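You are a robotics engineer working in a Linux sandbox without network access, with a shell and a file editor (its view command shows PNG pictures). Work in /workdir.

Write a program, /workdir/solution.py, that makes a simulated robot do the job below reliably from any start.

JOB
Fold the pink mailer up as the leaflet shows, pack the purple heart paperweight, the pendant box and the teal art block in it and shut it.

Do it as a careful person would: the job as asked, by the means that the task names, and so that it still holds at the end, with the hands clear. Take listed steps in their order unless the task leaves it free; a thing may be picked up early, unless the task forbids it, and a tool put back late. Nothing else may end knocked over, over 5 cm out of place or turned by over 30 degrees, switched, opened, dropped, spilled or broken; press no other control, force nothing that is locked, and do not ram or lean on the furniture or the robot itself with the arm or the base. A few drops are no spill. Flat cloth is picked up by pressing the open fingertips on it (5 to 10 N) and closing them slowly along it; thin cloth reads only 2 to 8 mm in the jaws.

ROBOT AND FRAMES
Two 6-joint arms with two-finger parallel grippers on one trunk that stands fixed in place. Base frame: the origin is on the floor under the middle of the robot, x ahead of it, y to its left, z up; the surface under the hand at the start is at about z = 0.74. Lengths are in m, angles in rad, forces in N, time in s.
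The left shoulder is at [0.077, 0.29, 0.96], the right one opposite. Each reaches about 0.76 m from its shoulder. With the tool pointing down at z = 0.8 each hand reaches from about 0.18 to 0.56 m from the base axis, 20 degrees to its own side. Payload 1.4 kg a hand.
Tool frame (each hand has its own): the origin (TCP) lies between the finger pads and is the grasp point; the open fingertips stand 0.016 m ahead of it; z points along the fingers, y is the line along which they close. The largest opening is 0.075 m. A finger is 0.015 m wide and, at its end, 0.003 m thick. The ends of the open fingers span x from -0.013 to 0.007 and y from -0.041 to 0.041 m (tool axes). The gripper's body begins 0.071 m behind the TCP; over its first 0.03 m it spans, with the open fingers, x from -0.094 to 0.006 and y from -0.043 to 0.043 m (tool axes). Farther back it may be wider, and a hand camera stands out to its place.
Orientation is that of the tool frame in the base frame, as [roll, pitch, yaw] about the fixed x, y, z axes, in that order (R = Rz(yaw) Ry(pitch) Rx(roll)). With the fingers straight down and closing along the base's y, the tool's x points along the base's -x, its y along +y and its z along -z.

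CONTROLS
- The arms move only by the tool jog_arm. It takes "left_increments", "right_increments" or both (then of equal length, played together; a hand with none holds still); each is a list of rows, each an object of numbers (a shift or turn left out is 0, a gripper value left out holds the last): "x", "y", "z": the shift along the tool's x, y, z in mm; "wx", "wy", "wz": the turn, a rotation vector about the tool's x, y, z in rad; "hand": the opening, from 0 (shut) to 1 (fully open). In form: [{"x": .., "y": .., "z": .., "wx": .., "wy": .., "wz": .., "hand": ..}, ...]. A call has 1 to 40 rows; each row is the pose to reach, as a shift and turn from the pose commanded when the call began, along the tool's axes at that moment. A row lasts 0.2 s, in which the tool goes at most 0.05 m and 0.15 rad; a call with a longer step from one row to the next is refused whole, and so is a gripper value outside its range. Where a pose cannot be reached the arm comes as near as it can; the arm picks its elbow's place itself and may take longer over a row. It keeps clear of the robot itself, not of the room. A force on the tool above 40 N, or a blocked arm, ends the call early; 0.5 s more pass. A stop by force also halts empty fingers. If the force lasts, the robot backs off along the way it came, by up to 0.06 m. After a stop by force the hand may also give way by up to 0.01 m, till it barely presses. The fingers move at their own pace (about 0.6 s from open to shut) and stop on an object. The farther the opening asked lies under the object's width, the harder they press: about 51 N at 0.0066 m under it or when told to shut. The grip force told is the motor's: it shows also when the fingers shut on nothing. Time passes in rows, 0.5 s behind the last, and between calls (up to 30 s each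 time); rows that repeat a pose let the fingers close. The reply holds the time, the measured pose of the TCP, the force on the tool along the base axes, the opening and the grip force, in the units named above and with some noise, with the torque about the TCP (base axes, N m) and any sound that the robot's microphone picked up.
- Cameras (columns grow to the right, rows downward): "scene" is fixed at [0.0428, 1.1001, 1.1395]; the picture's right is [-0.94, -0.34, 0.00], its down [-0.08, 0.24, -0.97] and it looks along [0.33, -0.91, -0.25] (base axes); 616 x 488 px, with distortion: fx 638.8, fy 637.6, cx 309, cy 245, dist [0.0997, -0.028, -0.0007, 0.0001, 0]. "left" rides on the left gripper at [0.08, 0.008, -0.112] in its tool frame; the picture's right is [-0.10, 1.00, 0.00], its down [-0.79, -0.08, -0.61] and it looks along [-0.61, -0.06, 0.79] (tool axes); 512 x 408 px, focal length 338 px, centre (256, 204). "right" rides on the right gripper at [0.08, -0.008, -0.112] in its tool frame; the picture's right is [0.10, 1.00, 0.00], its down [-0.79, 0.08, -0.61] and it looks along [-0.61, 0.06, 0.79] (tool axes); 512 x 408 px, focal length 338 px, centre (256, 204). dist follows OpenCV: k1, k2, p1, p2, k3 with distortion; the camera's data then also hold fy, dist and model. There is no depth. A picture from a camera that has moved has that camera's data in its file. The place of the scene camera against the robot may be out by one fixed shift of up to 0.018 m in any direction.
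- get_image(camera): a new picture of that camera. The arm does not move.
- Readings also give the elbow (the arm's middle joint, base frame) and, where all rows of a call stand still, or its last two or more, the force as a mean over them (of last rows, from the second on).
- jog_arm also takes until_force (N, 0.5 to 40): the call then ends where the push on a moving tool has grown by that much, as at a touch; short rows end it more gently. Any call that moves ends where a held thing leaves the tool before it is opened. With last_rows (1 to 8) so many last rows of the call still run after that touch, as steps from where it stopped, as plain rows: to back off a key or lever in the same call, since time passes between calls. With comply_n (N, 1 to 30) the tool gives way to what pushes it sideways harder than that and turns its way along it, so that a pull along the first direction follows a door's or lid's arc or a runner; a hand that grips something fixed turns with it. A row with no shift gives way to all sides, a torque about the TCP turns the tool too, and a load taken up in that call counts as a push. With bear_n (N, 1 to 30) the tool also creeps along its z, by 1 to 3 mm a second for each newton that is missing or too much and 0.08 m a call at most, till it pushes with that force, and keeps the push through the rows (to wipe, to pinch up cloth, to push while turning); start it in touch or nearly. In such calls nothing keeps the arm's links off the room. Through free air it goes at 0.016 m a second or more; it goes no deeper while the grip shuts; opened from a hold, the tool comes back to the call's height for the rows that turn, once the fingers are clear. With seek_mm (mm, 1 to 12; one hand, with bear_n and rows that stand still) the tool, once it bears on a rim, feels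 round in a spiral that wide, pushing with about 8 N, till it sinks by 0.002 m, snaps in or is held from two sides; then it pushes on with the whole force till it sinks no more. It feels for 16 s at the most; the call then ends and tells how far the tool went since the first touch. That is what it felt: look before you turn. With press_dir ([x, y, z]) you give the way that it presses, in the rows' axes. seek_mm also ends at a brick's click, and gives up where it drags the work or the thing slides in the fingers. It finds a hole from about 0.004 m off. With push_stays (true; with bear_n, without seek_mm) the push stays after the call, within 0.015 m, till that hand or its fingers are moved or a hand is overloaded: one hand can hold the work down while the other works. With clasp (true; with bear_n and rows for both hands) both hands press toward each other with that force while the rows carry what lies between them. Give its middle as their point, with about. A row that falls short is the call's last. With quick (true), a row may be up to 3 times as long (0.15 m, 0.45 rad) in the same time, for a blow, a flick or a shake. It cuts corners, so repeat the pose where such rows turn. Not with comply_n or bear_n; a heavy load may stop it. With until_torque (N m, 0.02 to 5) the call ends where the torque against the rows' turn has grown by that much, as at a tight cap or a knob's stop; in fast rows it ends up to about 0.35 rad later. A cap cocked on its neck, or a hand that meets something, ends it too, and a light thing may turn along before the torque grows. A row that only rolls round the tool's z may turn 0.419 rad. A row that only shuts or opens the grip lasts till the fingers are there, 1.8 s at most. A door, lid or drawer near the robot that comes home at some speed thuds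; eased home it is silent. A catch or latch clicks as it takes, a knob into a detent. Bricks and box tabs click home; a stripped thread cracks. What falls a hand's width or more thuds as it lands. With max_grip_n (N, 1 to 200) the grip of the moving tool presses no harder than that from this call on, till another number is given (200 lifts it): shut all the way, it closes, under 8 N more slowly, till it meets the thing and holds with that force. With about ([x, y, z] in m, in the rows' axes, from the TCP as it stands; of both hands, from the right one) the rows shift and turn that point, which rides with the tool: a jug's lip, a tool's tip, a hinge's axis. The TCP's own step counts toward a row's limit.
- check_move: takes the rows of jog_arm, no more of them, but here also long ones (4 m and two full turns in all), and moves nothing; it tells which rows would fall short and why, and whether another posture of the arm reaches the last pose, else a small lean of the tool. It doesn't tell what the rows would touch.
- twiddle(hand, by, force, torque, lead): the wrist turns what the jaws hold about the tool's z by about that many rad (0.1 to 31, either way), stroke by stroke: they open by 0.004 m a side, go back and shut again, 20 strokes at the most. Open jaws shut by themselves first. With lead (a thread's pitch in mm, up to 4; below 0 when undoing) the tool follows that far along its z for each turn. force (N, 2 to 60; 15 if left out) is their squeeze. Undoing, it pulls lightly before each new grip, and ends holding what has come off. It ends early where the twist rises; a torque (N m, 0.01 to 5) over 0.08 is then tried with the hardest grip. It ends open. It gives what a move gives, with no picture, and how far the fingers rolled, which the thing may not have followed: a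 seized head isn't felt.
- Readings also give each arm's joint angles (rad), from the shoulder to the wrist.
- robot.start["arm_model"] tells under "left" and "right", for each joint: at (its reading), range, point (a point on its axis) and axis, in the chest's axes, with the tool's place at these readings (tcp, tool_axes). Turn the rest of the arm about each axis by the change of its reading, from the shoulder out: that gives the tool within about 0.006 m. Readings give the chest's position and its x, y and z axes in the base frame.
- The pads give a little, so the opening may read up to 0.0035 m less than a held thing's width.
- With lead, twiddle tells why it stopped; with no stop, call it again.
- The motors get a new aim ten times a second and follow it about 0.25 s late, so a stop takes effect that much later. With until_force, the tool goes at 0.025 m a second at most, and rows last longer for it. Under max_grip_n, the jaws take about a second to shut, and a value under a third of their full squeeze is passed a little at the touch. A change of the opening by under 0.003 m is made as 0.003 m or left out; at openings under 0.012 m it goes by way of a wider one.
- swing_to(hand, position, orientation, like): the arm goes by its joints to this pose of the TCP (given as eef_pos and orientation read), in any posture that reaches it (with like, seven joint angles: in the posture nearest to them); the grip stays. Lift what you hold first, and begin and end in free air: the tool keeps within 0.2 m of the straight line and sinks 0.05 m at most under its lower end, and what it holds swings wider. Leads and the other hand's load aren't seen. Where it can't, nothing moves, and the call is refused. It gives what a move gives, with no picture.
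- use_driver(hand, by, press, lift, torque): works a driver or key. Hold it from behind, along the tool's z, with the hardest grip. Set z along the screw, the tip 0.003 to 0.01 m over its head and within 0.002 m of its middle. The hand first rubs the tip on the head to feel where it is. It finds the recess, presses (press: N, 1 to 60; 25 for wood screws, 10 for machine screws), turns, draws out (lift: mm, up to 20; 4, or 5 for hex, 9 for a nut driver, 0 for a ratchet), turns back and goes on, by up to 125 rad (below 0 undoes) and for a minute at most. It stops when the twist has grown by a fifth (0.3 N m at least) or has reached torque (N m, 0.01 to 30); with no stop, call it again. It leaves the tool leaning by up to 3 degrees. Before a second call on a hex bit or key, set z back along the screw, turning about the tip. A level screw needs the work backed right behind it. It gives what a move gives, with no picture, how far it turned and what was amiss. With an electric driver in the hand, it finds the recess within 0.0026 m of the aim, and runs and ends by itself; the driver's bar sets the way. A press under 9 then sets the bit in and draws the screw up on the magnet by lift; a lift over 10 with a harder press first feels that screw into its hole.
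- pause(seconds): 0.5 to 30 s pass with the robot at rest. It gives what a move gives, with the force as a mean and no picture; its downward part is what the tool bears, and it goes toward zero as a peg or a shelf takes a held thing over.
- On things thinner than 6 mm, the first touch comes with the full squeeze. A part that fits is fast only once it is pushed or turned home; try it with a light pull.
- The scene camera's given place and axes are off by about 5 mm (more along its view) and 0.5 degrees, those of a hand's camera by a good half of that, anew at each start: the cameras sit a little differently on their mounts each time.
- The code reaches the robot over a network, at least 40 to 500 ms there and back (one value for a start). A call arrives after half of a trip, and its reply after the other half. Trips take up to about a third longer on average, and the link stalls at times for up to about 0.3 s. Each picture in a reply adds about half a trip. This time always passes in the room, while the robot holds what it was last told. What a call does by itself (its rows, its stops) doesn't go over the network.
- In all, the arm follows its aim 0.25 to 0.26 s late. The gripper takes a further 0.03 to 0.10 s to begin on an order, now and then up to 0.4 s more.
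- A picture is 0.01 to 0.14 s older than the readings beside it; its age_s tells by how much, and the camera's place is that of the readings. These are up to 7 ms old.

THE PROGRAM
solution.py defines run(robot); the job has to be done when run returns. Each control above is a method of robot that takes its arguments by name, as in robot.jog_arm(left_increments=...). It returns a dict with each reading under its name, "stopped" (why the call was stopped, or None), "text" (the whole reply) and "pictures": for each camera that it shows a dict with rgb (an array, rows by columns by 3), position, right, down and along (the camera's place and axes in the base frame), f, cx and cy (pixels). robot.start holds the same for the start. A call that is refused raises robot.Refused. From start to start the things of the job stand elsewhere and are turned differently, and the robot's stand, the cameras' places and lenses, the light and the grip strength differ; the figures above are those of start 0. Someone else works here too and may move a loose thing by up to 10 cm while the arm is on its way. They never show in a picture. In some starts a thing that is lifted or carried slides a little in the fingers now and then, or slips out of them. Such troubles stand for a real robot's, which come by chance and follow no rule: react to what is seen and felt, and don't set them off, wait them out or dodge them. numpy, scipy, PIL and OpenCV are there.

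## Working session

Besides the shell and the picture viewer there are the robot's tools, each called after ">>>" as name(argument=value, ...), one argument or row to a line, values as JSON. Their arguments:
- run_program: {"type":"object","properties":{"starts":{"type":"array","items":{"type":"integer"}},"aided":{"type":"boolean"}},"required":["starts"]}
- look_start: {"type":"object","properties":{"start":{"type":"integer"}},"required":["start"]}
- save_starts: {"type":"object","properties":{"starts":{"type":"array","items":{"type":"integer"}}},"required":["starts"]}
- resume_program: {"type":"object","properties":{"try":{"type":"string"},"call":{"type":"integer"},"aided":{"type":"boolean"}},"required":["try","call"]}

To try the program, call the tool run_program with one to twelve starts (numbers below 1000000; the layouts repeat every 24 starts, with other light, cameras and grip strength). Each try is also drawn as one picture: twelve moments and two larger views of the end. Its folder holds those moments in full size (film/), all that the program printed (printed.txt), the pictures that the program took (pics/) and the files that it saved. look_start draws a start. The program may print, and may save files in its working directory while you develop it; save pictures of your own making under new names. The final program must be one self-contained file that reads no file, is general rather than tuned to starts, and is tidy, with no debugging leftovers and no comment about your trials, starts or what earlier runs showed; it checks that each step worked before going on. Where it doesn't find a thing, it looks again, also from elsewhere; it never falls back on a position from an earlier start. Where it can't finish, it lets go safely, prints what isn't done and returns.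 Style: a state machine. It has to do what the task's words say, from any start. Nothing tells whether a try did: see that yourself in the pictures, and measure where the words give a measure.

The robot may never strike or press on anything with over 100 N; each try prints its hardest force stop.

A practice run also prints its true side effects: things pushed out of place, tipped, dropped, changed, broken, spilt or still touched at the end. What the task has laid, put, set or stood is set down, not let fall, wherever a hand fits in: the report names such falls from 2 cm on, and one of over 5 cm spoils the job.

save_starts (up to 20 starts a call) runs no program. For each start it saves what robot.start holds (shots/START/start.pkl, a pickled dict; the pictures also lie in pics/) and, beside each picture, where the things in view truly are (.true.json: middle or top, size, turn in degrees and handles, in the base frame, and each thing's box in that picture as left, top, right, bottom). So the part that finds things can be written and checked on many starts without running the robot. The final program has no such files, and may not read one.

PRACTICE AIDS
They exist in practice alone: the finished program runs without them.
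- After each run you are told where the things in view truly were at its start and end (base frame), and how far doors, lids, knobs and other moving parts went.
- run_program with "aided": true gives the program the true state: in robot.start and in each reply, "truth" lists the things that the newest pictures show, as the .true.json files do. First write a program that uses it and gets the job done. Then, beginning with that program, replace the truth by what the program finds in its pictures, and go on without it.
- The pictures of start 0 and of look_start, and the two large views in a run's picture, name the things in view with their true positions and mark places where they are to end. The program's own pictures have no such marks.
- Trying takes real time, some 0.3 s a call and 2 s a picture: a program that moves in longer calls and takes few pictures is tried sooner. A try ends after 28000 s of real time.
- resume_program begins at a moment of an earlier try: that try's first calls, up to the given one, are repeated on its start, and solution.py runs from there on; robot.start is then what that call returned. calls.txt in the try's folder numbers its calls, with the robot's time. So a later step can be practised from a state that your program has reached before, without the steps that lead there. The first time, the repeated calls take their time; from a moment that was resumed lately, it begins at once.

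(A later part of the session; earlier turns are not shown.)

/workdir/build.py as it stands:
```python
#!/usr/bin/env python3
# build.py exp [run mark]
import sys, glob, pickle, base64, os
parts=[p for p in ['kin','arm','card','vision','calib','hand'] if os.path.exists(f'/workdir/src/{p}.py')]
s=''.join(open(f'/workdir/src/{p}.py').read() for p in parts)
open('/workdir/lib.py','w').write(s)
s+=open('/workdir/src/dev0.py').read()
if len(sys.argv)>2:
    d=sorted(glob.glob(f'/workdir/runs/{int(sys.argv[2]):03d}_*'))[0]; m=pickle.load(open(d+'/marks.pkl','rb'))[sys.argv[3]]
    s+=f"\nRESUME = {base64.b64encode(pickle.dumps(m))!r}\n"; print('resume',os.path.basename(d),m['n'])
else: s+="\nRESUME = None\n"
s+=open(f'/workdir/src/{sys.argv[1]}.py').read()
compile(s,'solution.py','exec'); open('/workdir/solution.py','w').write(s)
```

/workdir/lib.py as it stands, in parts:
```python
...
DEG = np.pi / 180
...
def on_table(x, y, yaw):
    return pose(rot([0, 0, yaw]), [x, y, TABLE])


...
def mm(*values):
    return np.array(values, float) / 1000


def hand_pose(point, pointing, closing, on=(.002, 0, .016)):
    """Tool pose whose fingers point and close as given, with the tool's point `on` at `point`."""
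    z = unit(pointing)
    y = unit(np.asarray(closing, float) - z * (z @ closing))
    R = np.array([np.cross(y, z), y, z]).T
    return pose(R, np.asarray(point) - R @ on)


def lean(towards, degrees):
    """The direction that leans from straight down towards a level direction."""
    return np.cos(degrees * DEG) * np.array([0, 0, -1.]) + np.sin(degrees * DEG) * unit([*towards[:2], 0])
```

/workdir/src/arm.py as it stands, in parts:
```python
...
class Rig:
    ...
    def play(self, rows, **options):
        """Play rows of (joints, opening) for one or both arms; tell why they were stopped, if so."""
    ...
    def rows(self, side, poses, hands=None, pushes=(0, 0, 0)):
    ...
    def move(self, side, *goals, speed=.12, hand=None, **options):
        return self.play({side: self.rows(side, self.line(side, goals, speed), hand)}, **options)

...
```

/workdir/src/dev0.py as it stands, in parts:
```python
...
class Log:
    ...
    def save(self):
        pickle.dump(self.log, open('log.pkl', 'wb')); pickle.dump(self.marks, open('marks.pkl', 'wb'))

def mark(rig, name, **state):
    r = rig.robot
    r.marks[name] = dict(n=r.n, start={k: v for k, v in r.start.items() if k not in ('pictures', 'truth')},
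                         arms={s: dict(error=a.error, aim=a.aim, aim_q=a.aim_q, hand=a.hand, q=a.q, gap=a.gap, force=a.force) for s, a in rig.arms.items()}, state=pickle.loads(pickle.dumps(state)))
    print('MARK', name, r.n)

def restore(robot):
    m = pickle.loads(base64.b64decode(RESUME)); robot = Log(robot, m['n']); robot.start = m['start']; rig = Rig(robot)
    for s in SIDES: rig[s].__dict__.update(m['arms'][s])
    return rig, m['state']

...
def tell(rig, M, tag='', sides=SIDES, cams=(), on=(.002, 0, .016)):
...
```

>>> resume_program(
  try="008_start4",
  call=48,
  aided=true,
)

```text
start 4: the program ran to its end; ended at 83 s after 17 calls; force stops 0; side effects: mailer is still touched; picture: runs/010_start4/film.png
truly, at the start (base frame, m): pink mailer middle [0.383, -0.062, 0.741], turned -97.0 degrees; purple heart paperweight middle [0.485, 0.204, 0.748], turned 97.0 degrees; pink mailer inside top [0.387, -0.062, 0.743], turned -97.0 degrees; pendant box middle [0.628, 0.203, 0.748], turned -27.0 degrees; teal art block middle [0.348, -0.322, 0.748], turned -87.0 degrees; pink mailer right wall top middle [0.364, -0.21, 0.741], turned to -0.0 degrees (shut 90.0, open 0.0); pink mailer right inner wall middle [0.36, -0.241, 0.741], turned to -0.0 degrees (shut 90.0, open 0.0); pink mailer right outer wall middle [0.368, -0.178, 0.741], turned to -0.0 degrees (shut 90.0, open 0.0); gold paste cup middle [0.31, 0.49, 0.768], turned -40.0 degrees; pink mailer right back ear middle [0.448, -0.178, 0.741], turned to 0.0 degrees (shut 90.0, open 0.0); pink mailer right front ear middle [0.291, -0.158, 0.741], turned to -0.0 degrees (shut 90.0, open 0.0); small riser cup middle [0.31, 0.575, 0.76], turned -90.0 degrees; small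 riser cup middle [0.393, 0.49, 0.76], turned -20.0 degrees; pink mailer right lid wing middle [0.529, -0.179, 0.741], turned to 0.0 degrees (shut 90.0, open 0.0); pink mailer back wall middle [0.463, -0.072, 0.741], turned to -0.0 degrees (shut 90.0, open 0.0); silver paste cup middle [0.393, 0.575, 0.768], turned 10.0 degrees
truly, at the end (base frame, m): pink mailer middle [0.383, -0.06, 0.741], turned -97.0 degrees; purple heart paperweight middle [0.485, 0.204, 0.748], turned 97.0 degrees; pink mailer inside top [0.387, -0.061, 0.743], turned -97.0 degrees; pendant box middle [0.628, 0.203, 0.748], turned -27.0 degrees; teal art block middle [0.348, -0.322, 0.748], turned -87.0 degrees; pink mailer left front ear middle [0.318, 0.056, 0.745], turned to 8.2 degrees (shut 90.0, open 0.0); pink mailer front wall middle [0.303, -0.05, 0.741], turned to 0.0 degrees (shut 90.0, open 0.0); pink mailer right outer wall middle [0.368, -0.177, 0.741], turned to 0.0 degrees (shut 90.0, open 0.0); pink mailer back wall middle [0.463, -0.071, 0.741], turned to 0.0 degrees (shut 90.0, open 0.0); pink mailer left outer wall middle [0.398, 0.056, 0.741], turned to 0.0 degrees (shut 90.0, open 0.0); pink mailer right front ear middle [0.291, -0.157, 0.742], turned to 0.0 degrees (shut 90.0, open 0.0); pink mailer left wall top middle [0.402, 0.088, 0.742], turned to -0.0 degrees (shut 90.0, open 0.0); pink mailer right back ear middle [0.447, -0.177, 0.742], turned to 0.0 degrees (shut 90.0, open 0.0); pink mailer right wall top middle [0.364, -0.209, 0.742], turned to -0.0 degrees (shut 90.0, open 0.0); pink mailer left inner wall middle [0.406, 0.12, 0.742], turned to -0.0 degrees (shut 90.0, open 0.0); pink mailer right inner wall middle [0.359, -0.24, 0.742], turned to -0.0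 degrees (shut 90.0, open 0.0)
truly, parts that move: pink mailer right wall top turns from 90 (shut) to 0 (open) degrees: -0 at the start, -0 to -0 on the way, -0 at the end; pink mailer right inner wall turns from 90 (shut) to 0 (open) degrees: -0 at the start, -0 to -0 on the way, -0 at the end; pink mailer right outer wall turns from 90 (shut) to 0 (open) degrees: -0 at the start, -0 to -0 on the way, 0 at the end; pink mailer right back ear turns from 90 (shut) to 0 (open) degrees: 0 at the start, 0 to 0 on the way, 0 at the end; pink mailer right front ear turns from 90 (shut) to 0 (open) degrees: -0 at the start, -0 to -0 on the way, 0 at the end; pink mailer right lid wing turns from 90 (shut) to 0 (open) degrees: 0 at the start, 0 to 0 on the way, 0 at the end; pink mailer back wall turns from 90 (shut) to 0 (open) degrees: -0 at the start, -0 to -0 on the way, 0 at the end; pink mailer left front ear turns from 90 (shut) to 0 (open) degrees: 0 at the start, 0 to 27.7 on the way, 8.2 at the end
50 in  l:[-134.9  -78.5    0.3] d[-1.9 -0.6  0.3] P[ 4.1  0.1 -3.3] g20.5  M=[383, -61, 741],-97,t0
51 a-1  l:[-134.3  -78.2    1.1] d[-5.5 -0.5 -4.5] P[ 4.1  0.  -0.7] g20.5  M=[383, -61, 741],-97,t0
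52 a5  l:[-134.2  -78.1    4.8] d[-5.2 -0.3 -5.5] P[1.9 0.  1.4] g20.5 feL=5 M=[383, -61, 741],-97,t0
53 a10  l:[-133.6  -78.1    9.8] d[-4.8 -0.4 -4.2] P[ 3.1 -0.  -0. ] g20.5 feL=10 M=[383, -61, 741],-97,t0
54 a20  l:[-131.2  -78.    17.3] d[-3.9 -0.3 -3.9] P[1.6 0.  0.9] g20.5 feL=20 M=[383, -61, 741],-97,t0
55 a30  l:[-128.4  -77.9   23.5] d[-3.9 -0.2 -4.3] P[1.1 0.1 1.2] g20.5 feL=28 M=[383, -61, 741],-97,t0
56 a40  l:[-122.2  -77.9   31.1] d[-1.6 -0.3 -2.6] P[-0.7  0.1  1.8] g20.3 feL=8 M=[383, -60, 741],-97,t0
57 a50  l:[-116.1  -78.7   38.7] d[-0.5 -1.   0.2] P[ 1.1  0.2 -0.9] g20.3 feL=8 M=[383, -60, 741],-97,t0
58 a60  l:[-109.3  -78.6   41.8] d[ 0.3 -0.8 -0.4] P[-0.7  0.3  0.5] g20.3 feL=8 M=[383, -60, 741],-97,t0
60 up  feL=8 M=[383, -60, 741],-97,t0
MARK up 60
63 off  l:[-114.9  -77.2   52.4] d[ 0.1  0.9 -1.1] P[-1.8 -0.2  1.7] g20.3 feL=8 M=[383, -60, 741],-97,t0
65 wait  feL=8 M=[383, -60, 741],-97,t0
```

```bash
cd /workdir; cat > src/e1.py <<'E'
def run(robot):
    rig, st = restore(robot); place = st['place']
    M = on_table(*place)
    try:
        gap = .02; on = (.002, gap / 2 + .002, .016)
        G = lambda x, z, tilt=45, y=-78: M @ hand_pose(mm(x, y, z), lean([1, 0], tilt), [-1, 0, 0], on=on)
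        A = lambda a, r, tilt=45: G(-85 - r * np.cos(a * DEG), 1.5 + r * np.sin(a * DEG), tilt)
        def arc(a0, a1, r):
            aa = np.linspace(a0, a1, int(abs(a1 - a0) / 6) + 2)[1:]
            rig.play({'left': rig.rows('left', [A(a, r) for a in aa])})
        rig.move('left', G(-142, 40), G(-142, 6)); rig.move('left', G(-142, 0), G(-128, 0), speed=.02); tell(rig, M, 'under', ['left'], on=on)
        rig.move('left', G(-122, 8), A(20, 38), speed=.02); tell(rig, M, 'under', ['left'], ['left', 'scene'], on=on)
        a0 = 20
        for a in (55, 85, 110, 135, 160):
            arc(a0, a, 38); tell(rig, M, f'a{a}', ['left'], ['left', 'scene'], on=on)
            a0 = a - 42; arc(a, a0, 38); tell(rig, M, f'rest', ['left'], on=on)
            if a == 110: mark(rig, 'ear', place=place)
        rig.robot.pause(seconds=20); tell(rig, M, 'wait', [], ['left'])
    finally:
        rig.robot.save()
E
./py build.py e1 10 up
```

```text
resume 010_start4 60
```

>>> resume_program(
  try="010_start4",
  call=60,
  aided=true,
)

```text
start 4: the program ran to its end; ended at 135 s after 27 calls; force stops 0; side effects: mailer is still touched; mailer left front ear is still touched; picture: runs/011_start4/film.png
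truly, at the start (base frame, m): pink mailer middle [0.383, -0.062, 0.741], turned -97.0 degrees; purple heart paperweight middle [0.485, 0.204, 0.748], turned 97.0 degrees; pink mailer inside top [0.387, -0.062, 0.743], turned -97.0 degrees; pendant box middle [0.628, 0.203, 0.748], turned -27.0 degrees; teal art block middle [0.348, -0.322, 0.748], turned -87.0 degrees; pink mailer right wall top middle [0.364, -0.21, 0.741], turned to -0.0 degrees (shut 90.0, open 0.0); pink mailer right inner wall middle [0.36, -0.241, 0.741], turned to -0.0 degrees (shut 90.0, open 0.0); pink mailer right outer wall middle [0.368, -0.178, 0.741], turned to -0.0 degrees (shut 90.0, open 0.0); gold paste cup middle [0.31, 0.49, 0.768], turned -40.0 degrees; pink mailer right back ear middle [0.448, -0.178, 0.741], turned to 0.0 degrees (shut 90.0, open 0.0); pink mailer right front ear middle [0.291, -0.158, 0.741], turned to -0.0 degrees (shut 90.0, open 0.0); small riser cup middle [0.31, 0.575, 0.76], turned -90.0 degrees; small riser cup middle [0.393, 0.49, 0.76], turned -20.0 degrees; pink mailer right lid wing middle [0.529, -0.179, 0.741], turned to 0.0 degrees (shut 90.0, open 0.0); pink mailer back wall middle [0.463, -0.072, 0.741], turned to -0.0 degrees (shut 90.0, open 0.0); silver paste cup middle [0.393, 0.575, 0.768], turned 10.0 degrees
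truly, at the end (base frame, m): pink mailer middle [0.383, -0.06, 0.741], turned -97.0 degrees; purple heart paperweight middle [0.485, 0.204, 0.748], turned 97.0 degrees; pink mailer inside top [0.387, -0.06, 0.743], turned -97.0 degrees; pendant box middle [0.628, 0.203, 0.748], turned -27.0 degrees; teal art block middle [0.348, -0.322, 0.748], turned -87.0 degrees; pink mailer left front ear middle [0.314, 0.022, 0.76], turned to 125.0 degrees (shut 90.0, open 0.0); pink mailer front wall middle [0.303, -0.049, 0.741], turned to 0.0 degrees (shut 90.0, open 0.0); pink mailer right outer wall middle [0.368, -0.176, 0.741], turned to 0.0 degrees (shut 90.0, open 0.0); pink mailer back wall middle [0.463, -0.07, 0.741], turned to 0.0 degrees (shut 90.0, open 0.0); pink mailer left outer wall middle [0.398, 0.057, 0.741], turned to 0.0 degrees (shut 90.0, open 0.0); pink mailer right front ear middle [0.291, -0.156, 0.742], turned to 0.0 degrees (shut 90.0, open 0.0); pink mailer right back ear middle [0.447, -0.176, 0.742], turned to 0.0 degrees (shut 90.0, open 0.0); pink mailer right wall top middle [0.364, -0.208, 0.742], turned to -0.0 degrees (shut 90.0, open 0.0); pink mailer left wall top middle [0.402, 0.089, 0.742], turned to -0.0 degrees (shut 90.0, open 0.0); pink mailer left inner wall middle [0.406, 0.12, 0.742], turned to -0.0 degrees (shut 90.0, open 0.0); pink mailer right inner wall middle [0.359, -0.239, 0.742], turned to -0.0 degrees (shut 90.0, open 0.0)
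truly, parts that move: pink mailer right wall top turns from 90 (shut) to 0 (open) degrees: -0 at the start, -0 to -0 on the way, -0 at the end; pink mailer right inner wall turns from 90 (shut) to 0 (open) degrees: -0 at the start, -0 to -0 on the way, -0 at the end; pink mailer right outer wall turns from 90 (shut) to 0 (open) degrees: -0 at the start, -0 to -0 on the way, 0 at the end; pink mailer right back ear turns from 90 (shut) to 0 (open) degrees: 0 at the start, 0 to 0 on the way, 0 at the end; pink mailer right front ear turns from 90 (shut) to 0 (open) degrees: -0 at the start, -0 to -0 on the way, 0 at the end; pink mailer right lid wing turns from 90 (shut) to 0 (open) degrees: 0 at the start, 0 to 0 on the way, 0 at the end; pink mailer back wall turns from 90 (shut) to 0 (open) degrees: -0 at the start, -0 to -0 on the way, 0 at the end; pink mailer left front ear turns from 90 (shut) to 0 (open) degrees: 0 at the start, 0 to 161.2 on the way, 125 at the end
62 under  l:[-129.4  -78.5    0.3] d[-1.3 -0.5  0.2] P[ 2.7  0.  -2. ] g20.3 feL=9 M=[383, -60, 741],-97,t0
65 under  l:[-122.5  -78.4   11.7] d[-1.7 -0.5 -2.8] P[-0.9  0.2  2.1] g20.5 feL=26 M=[383, -60, 741],-97,t0
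68 a55  l:[-109.5  -78.4   29.5] d[-2.6 -0.5 -3.2] P[0.9 0.1 1. ] g20.5 feL=55 M=[383, -60, 741],-97,t0
69 rest  l:[-123.2  -78.8    9.6] d[-1.1 -0.7 -0.5] P[ 1.5  0.1 -0.7] g20.3 feL=27 M=[383, -60, 741],-97,t0
72 a85  l:[-90.9 -79.8  36.9] d[-2.4 -1.7 -2.6] P[1.6 0.4 0.2] g20.5 feL=87 M=[383, -60, 741],-97,t0
73 rest  l:[-113.9  -77.2   27.6] d[-1.1  0.9  0.1] P[ 2.9 -0.3 -2.1] g20.3 feL=51 M=[383, -60, 741],-97,t0
76 a110  l:[-74.  -79.7  36.8] d[-1.9 -1.7 -0.5] P[ 3.1  0.3 -1.8] g20.5 feL=112 M=[383, -60, 741],-97,t0
77 rest  l:[-99.8 -77.   35.5] d[-0.4  1.  -1.3] P[-0.5 -0.3  1.1] g20.3 feL=76 M=[383, -60, 741],-97,t0
MARK ear 77
80 a135  l:[-60.6 -79.7  28.7] d[-2.3 -1.6  0.2] P[ 5.1  0.2 -3.7] g20.3 feL=135 M=[383, -60, 741],-97,t0
81 rest  l:[-83.6 -77.4  37.9] d[-0.5  0.7 -1.6] P[-0.9 -0.1  1.4] g20.3 feL=101 M=[383, -60, 741],-97,t0
84 a160  l:[-50.3 -79.   15.3] d[-1.  -1.   0.8] P[ 2.7  0.1 -2.3] g20.3 feL=161 M=[383, -60, 741],-97,t0
85 rest  l:[-67.  -77.4  33.6] d[ 0.2  0.6 -1.5] P[-2.2 -0.   2.1] g20.3 feL=126 M=[383, -60, 741],-97,t0
87 wait  feL=125 M=[383, -60, 741],-97,t0
```

```bash
cd /workdir && ls && wc -l src/*.py && cat build.py
```

```text
build.py
lib.py
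pics
py
runs
shots
show.py
solution.py
src
start0
tmp
tools_log.py
tools_mont.py
  172 src/arm.py
   76 src/calib.py
   69 src/card.py
   46 src/dev0.py
   20 src/e1.py
   59 src/exp_cal.py
   26 src/exp_turn.py
   17 src/hand.py
   99 src/kin.py
  130 src/vision.py
  714 total
#!/usr/bin/env python3
# build.py exp [run mark]
import sys, glob, pickle, base64, os
parts=[p for p in ['kin','arm','card','vision','calib','hand'] if os.path.exists(f'/workdir/src/{p}.py')]
s=''.join(open(f'/workdir/src/{p}.py').read() for p in parts)
open('/workdir/lib.py','w').write(s)
s+=open('/workdir/src/dev0.py').read()
if len(sys.argv)>2:
    d=sorted(glob.glob(f'/workdir/runs/{int(sys.argv[2]):03d}_*'))[0]; m=pickle.load(open(d+'/marks.pkl','rb'))[sys.argv[3]]
    s+=f"\nRESUME = {base64.b64encode(pickle.dumps(m))!r}\n"; print('resume',os.path.basename(d),m['n'])
else: s+="\nRESUME = None\n"
s+=open(f'/workdir/src/{sys.argv[1]}.py').read()
compile(s,'solution.py','exec'); open('/workdir/solution.py','w').write(s)
```

```bash
cd /workdir && cat src/kin.py src/arm.py src/card.py src/hand.py
```

```text
import numpy as np
import cv2
from scipy.spatial.transform import Rotation as Rot
from scipy.optimize import least_squares
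from scipy.ndimage import map_coordinates

DEG = np.pi / 180
SIDES = ('left', 'right')


def unit(v):
    v = np.asarray(v, float)
    return v / np.linalg.norm(v)


def rot(vec):
    return cv2.Rodrigues(np.asarray(vec, float))[0]


def rotvec(R):
    return Rot.from_matrix(R).as_rotvec()


def pose(R=np.eye(3), p=(0, 0, 0)):
    T = np.eye(4)
    T[:3, :3] = R
    T[:3, 3] = p
    return T


def inv(T):
    return pose(T[:3, :3].T, -T[:3, :3].T @ T[:3, 3])


def apply(T, pts):
    return np.asarray(pts, float) @ T[:3, :3].T + T[:3, 3]


def hinge(point, axis, angle):
    R = rot(np.asarray(axis, float) * angle)
    return pose(R, np.asarray(point, float) - R @ point)


def blend(A, B, s):
    R = A[:3, :3] @ rot(s * rotvec(A[:3, :3].T @ B[:3, :3]))
    return pose(R, A[:3, 3] + s * (B[:3, 3] - A[:3, 3]))


def read_pose(reply, side):
    R = Rot.from_euler('xyz', reply[side + '_orientation']).as_matrix()
    return pose(R, reply[side + '_eef_pos'])


class Chain:
    """Kinematics of one arm in the base frame."""
    USED = [0, 1, 3, 4, 5, 6]

    def __init__(self, start, side):
        m = start['arm_model'][side]
        chest = pose(np.array(start['chest axes']).T, start['chest position'])
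        self.at = np.array(m['at'])[self.USED]
        self.range = np.array(m['range'])[self.USED]
        self.point = apply(chest, np.array(m['point'])[self.USED])
        self.axis = np.array([unit(chest[:3, :3] @ m['axis'][i]) for i in self.USED])
        axes = Rot.from_matrix(np.array(m['tool_axes']).T).as_matrix()
        self.tool = chest @ pose(axes, m['tcp'])

    def frames(self, q):
        """The tool's pose and the joints' points and axes."""
        T, points, axes = np.eye(4), [], []
        for p, a, d in zip(self.point, self.axis, q - self.at):
            points.append(T[:3, :3] @ p + T[:3, 3])
            axes.append(T[:3, :3] @ a)
            T = T @ hinge(p, a, d)
        return T @ self.tool, np.array(points), np.array(axes)

    def fk(self, q):
        return self.frames(q)[0]

    def jacobian(self, q):
        T, points, axes = self.frames(q)
        return T, np.vstack([np.cross(axes, T[:3, 3] - points).T, axes.T])

    def ik(self, goal, q, shift=0.):
        """Joints nearest to the goal, and what is left of the way (m, rad)."""
        q = np.array(q, float)
        weight = np.array([1, 1, 1, .2, .2, .2])
        for _ in range(40):
            T, J = self.jacobian(q + shift)
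            e = np.r_[goal[:3, 3] - T[:3, 3], rotvec(goal[:3, :3] @ T[:3, :3].T)]
            if np.abs(e).max() < 2e-5:
                break
            J = J * weight[:, None]
            step = np.linalg.solve(J.T @ J + 1e-5 * np.eye(6), J.T @ (e * weight))
            new = np.clip(q + step * min(1, .4 / np.abs(step).max()), *self.range.T)
            if np.abs(new - q).max() < 1e-6:
                break
            q = new
        return q, np.linalg.norm(e[:3]), np.linalg.norm(e[3:])


TABLE = 0.74
DOWN = np.diag([-1., 1., -1.])
MOUNT = {'left': pose(rot([-.49651, -.54713, 1.60107]), [.0801, .0078, -.1115]),
         'right': pose(rot([-.53319, -.48349, 1.41522]), [.0801, -.0078, -.1108])}


class Failure(Exception):
    """A step could not be done."""


class Arm:
    """One arm with the errors of its joints, base and camera mount."""
    SAG = np.array([0, .04, .03, .58, .7, 0]) * DEG
    MASS = np.array([1.25, .85, .46, .35, .55])
    STIFFNESS = np.array([300., 280., 200., 16., 14., 9.])
    SPREAD = np.r_[np.array([.5, .5, .6, 4, 1.8, 1.8]) * DEG,
                   [.7 * DEG, .7 * DEG, .3 * DEG], [.012, .018, .005],
                   [.5 * DEG] * 3, [.0035] * 3]

    def __init__(self, start, side):
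        self.side = side
        self.chain = Chain(start, side)
        self.error = np.zeros(18)
        self.q = self.chain.at.copy()
        self.aim_q = self.q.copy()
        self.aim = read_pose(start, side)
        self.hand = 1.
        self.read(start)

    def read(self, reply):
        self.q = self.chain.ik(read_pose(reply, self.side), np.array(reply[self.side + '_joint angles'])[Chain.USED])[0]
        self.gap = reply[self.side + '_finger_gap']
        self.force = np.array(reply.get(self.side + '_mean force', reply[self.side + '_force']))

    def sag(self, q):
        T, points, axes = self.chain.frames(q)
        centres = np.vstack([(points[1:5] + points[2:]) / 2, apply(T, [-.044, 0, -.095])])
        torque = np.zeros(6)
        for j in range(1, 5):
            lever = self.MASS[j - 1:] @ (centres[j - 1:] - points[j])
            torque[j] = 9.81 * (axes[j, 1] * lever[0] - axes[j, 0] * lever[1])
        return self.SAG * torque

    def base(self, error):
        shoulder = self.chain.point[1]
        R = rot(error[6:9])
        return pose(R, shoulder - R @ shoulder + error[9:12])

    def tool(self, q=None, error=None, sag=None):
        """True pose of the tool at these joint readings."""
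        q = self.q if q is None else q
        error = self.error if error is None else error
        sag = self.sag(q) if sag is None else sag
        return self.base(error) @ self.chain.fk(q + error[:6] + sag)

    def mount(self, error=None):
        error = self.error if error is None else error
        return MOUNT[self.side] @ pose(rot(error[12:15]), error[15:18])

    def solve(self, goal, q=None):
        """Joint readings at which the tool truly has this pose, and by how much (m) it falls short."""
        q = self.aim_q if q is None else q
        shift = self.error[:6] + self.sag(q)
        for _ in range(2):
            q = self.chain.ik(inv(self.base(self.error)) @ goal, q, shift)[0]
            shift = self.error[:6] + self.sag(q)
        got = self.tool(q)
        return q, np.linalg.norm(got[:3, 3] - goal[:3, 3]) + .1 * np.linalg.norm(rotvec(got[:3, :3].T @ goal[:3, :3]))

    def give(self, q, push):
        """How far the joints give way when the fingertips push with this force."""
        T, points, axes = self.chain.frames(q)
        return np.cross(axes, apply(T, [0, 0, .016]) - points) @ push / self.STIFFNESS

    def felt(self):
        """The force with which the fingertips push, from how far the joints have given way."""
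        A = np.array([self.give(self.q, f) for f in np.eye(3)]).T
        weights = np.array([3, 3, 3, 1, 1, 1.])
        return np.linalg.lstsq(A * weights[:, None], (self.aim_q - self.q) * weights, rcond=None)[0]

    def target(self):
        """True pose that the arm is commanded to."""
        return self.tool(self.aim_q)


class Rig:
    """Both arms, moved in true poses."""

    def __init__(self, robot):
        self.robot = robot
        self.arms = {side: Arm(robot.start, side) for side in SIDES}
        self.reply = robot.start

    def __getitem__(self, side):
        return self.arms[side]

    def take(self, reply):
        self.reply = reply
        for arm in self.arms.values():
            arm.read(reply)
        return reply

    def swing(self, side, q):
        """Move through free air to these joints; this also renews the commanded pose."""
        arm = self[side]
        T = arm.chain.fk(q)
        self.take(self.robot.swing_to(hand=side, position=T[:3, 3].tolist(), like=np.insert(q, 2, 0).tolist(),
                                      orientation=Rot.from_matrix(T[:3, :3]).as_euler('xyz').tolist()))
        arm.aim, arm.aim_q = T, np.array(q)

    def play(self, rows, **options):
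        """Play rows of (joints, opening) for one or both arms; tell why they were stopped, if so."""
        count = max(len(r) for r in rows.values())
        for first in range(0, count, 40):
            call, ends = {}, {}
            for side, steps in rows.items():
                arm = self[side]
                back = inv(arm.aim)
                call[side + '_increments'] = []
                for k in range(first, min(first + 40, count)):
                    q, hand = steps[min(k, len(steps) - 1)]
                    T = arm.chain.fk(q)
                    step = back @ T
                    values = np.r_[step[:3, 3] * 1000, rotvec(step[:3, :3]), hand]
                    call[side + '_increments'].append(dict(zip(('x', 'y', 'z', 'wx', 'wy', 'wz', 'hand'), values.tolist())))
                    ends[side] = T, q, hand
            reply = self.take(self.robot.jog_arm(**call, **options))
            short = [line for line in reply['text'].splitlines() if 'out of reach' in line]
            for side, (T, q, hand) in ends.items():
                arm = self[side]
                arm.hand = hand
                arm.aim, arm.aim_q = (arm.chain.fk(arm.q), arm.q) if reply['stopped'] or short else (T, q)
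            if short:
                raise Failure(short[0])
            if reply['stopped']:
                return reply['stopped']
        return None

    def rows(self, side, poses, hands=None, pushes=(0, 0, 0)):
        arm = self[side]
        pushes = np.broadcast_to(pushes, (len(poses), 3))
        hands = np.broadcast_to(arm.hand if hands is None else hands, len(poses))
        q, steps = arm.aim_q, []
        for T, hand, push in zip(poses, hands, pushes):
            q, short = arm.solve(T, q)
            if short > .004:
                raise Failure(f'the {side} hand cannot reach {np.round(T[:3, 3], 3)} (short by {short:.3f})')
            steps.append((q + arm.give(q, push), float(hand)))
        return steps

    def line(self, side, goals, speed, start=None):
        """Poses, one for each row, along straight lines through the goals."""
        poses = []
        A = self[side].target() if start is None else start
        for B in goals:
            way = max(np.linalg.norm(B[:3, 3] - A[:3, 3]) / speed,
                      np.linalg.norm(rotvec(A[:3, :3].T @ B[:3, :3])) / min(.65, speed * 10))
            count = max(1, int(np.ceil(way / .2)))
            poses += [blend(A, B, (k + 1) / count) for k in range(count)]
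            A = B
        return poses

    def move(self, side, *goals, speed=.12, hand=None, **options):
        return self.play({side: self.rows(side, self.line(side, goals, speed), hand)}, **options)

    def grip(self, side, hand, **options):
        return self.play({side: [(self[side].aim_q, hand)] * 2}, **options)

    def look(self, side):
        return View(self.robot.get_image(camera=side)['pictures'][side], self[side])


# The mailer's frame: origin under the middle of its floor, x along the long side, y towards the lid.
THICK = .003
HALF_X, HALF_Y, WALL = .0882, .0515, .058


def mirrored(points):
    return [(-x, y) for x, y in reversed(points)]


def build_panels():
    """For each panel: its parent, a point on its crease, the crease's axis and its outline in the flat blank (mm)."""
    def whole(half):
        return half + mirrored(half)

    ear = [(85, 53.8), (126.5, 54.3), (131.3, 58.5), (131, 93.2), (108, 106.5), (85, 107.8)]
    panels = {
        'floor': (None, (0, 0), (1, 0), whole([(88.2, -51.5), (88.2, 51.5)])),
        'front': ('floor', (0, -51.5), (-1, 0), whole([(.1, -99.5), (6.2, -101.5), (9.6, -105.5), (10.5, -110), (85, -110), (85, -51.5)])),
        'back': ('floor', (0, 51.5), (1, 0), whole([(85, 51.5), (85, 109.4)])),
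        'lid': ('back', (0, 109.4), (1, 0), whole([(77, 109.4), (77, 208.5)])),
        'tuck': ('lid', (0, 208.5), (1, 0), whole([(73.4, 208.5), (73.3, 243), (71.2, 248.9), (68.2, 253.4), (61.6, 258.8), (56, 261.7)]))}
    for tag, g in (('R', 1), ('L', -1)):
        side = {
            'front ear': ('front', 85, [(x, -y) for x, y in reversed(ear)]),
            'back ear': ('back', 85, ear),
            'outer': ('floor', 88.2, [(88.2, -53.3), (146.4, -53.3), (146.4, 53.3), (88.2, 53.3)]),
            'top': ('outer' + tag, 146.4, [(146.4, -49.2), (153.2, -49.2), (153.2, 49.2), (146.4, 49.2)]),
            'inner': ('top' + tag, 153.2, [(153.2, -49.2), (210.5, -46.2), (210.5, 46.2), (153.2, 49.2)]),
            'wing': ('lid', 77, [(77, 111.5), (88.6, 114), (100.3, 121.3), (110.5, 131.7), (119.3, 143.5), (125.6, 154.7), (125.5, 186.7), (77, 203.5)])}
        for name, (parent, x, outline) in side.items():
            panels[name + tag] = (parent, (g * x, 0), (0, -g), outline if g > 0 else mirrored(outline))
    return {name: (parent, np.array([*point, 1.5]) / 1000, np.array([*axis, 0.]), np.array(outline) / 1000)
            for name, (parent, point, axis, outline) in panels.items()}


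PANELS = build_panels()


def panel_poses(angles):
    """Where each panel of the flat blank has gone, in the mailer's frame (angles in degrees)."""
    poses = {None: np.eye(4)}
    for name, (parent, point, axis, _) in PANELS.items():
        poses[name] = poses[parent] @ hinge(point, axis, angles.get(name, 0.) * DEG)
    return poses


def flat_rim(step=.004):
    """Points on the rim of the flat blank, with their outward normals."""
    outlines = [panel[3].astype('f4') for panel in PANELS.values()]
    points, normals = [], []
    for outline in outlines:
        for a, b in zip(outline, np.roll(outline, -1, 0)):
            count = int(np.linalg.norm(b - a) / step + .5)
            normal = unit([b[1] - a[1], a[0] - b[0]])
            for p in a + (np.arange(count)[:, None] + .5) / max(count, 1) * (b - a):
                probe = tuple((p + .004 * normal).tolist())
                if all(cv2.pointPolygonTest(o, probe, True) < -.002 for o in outlines):
                    points.append([*p, THICK])
                    normals.append([*normal, 0])
    return np.array(points), np.array(normals)


RIM, RIM_NORMAL = flat_rim()


def on_table(x, y, yaw):
    return pose(rot([0, 0, yaw]), [x, y, TABLE])


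def mm(*values):
    return np.array(values, float) / 1000


def hand_pose(point, pointing, closing, on=(.002, 0, .016)):
    """Tool pose whose fingers point and close as given, with the tool's point `on` at `point`."""
    z = unit(pointing)
    y = unit(np.asarray(closing, float) - z * (z @ closing))
    R = np.array([np.cross(y, z), y, z]).T
    return pose(R, np.asarray(point) - R @ on)


def lean(towards, degrees):
    """The direction that leans from straight down towards a level direction."""
    return np.cos(degrees * DEG) * np.array([0, 0, -1.]) + np.sin(degrees * DEG) * unit([*towards[:2], 0])
```

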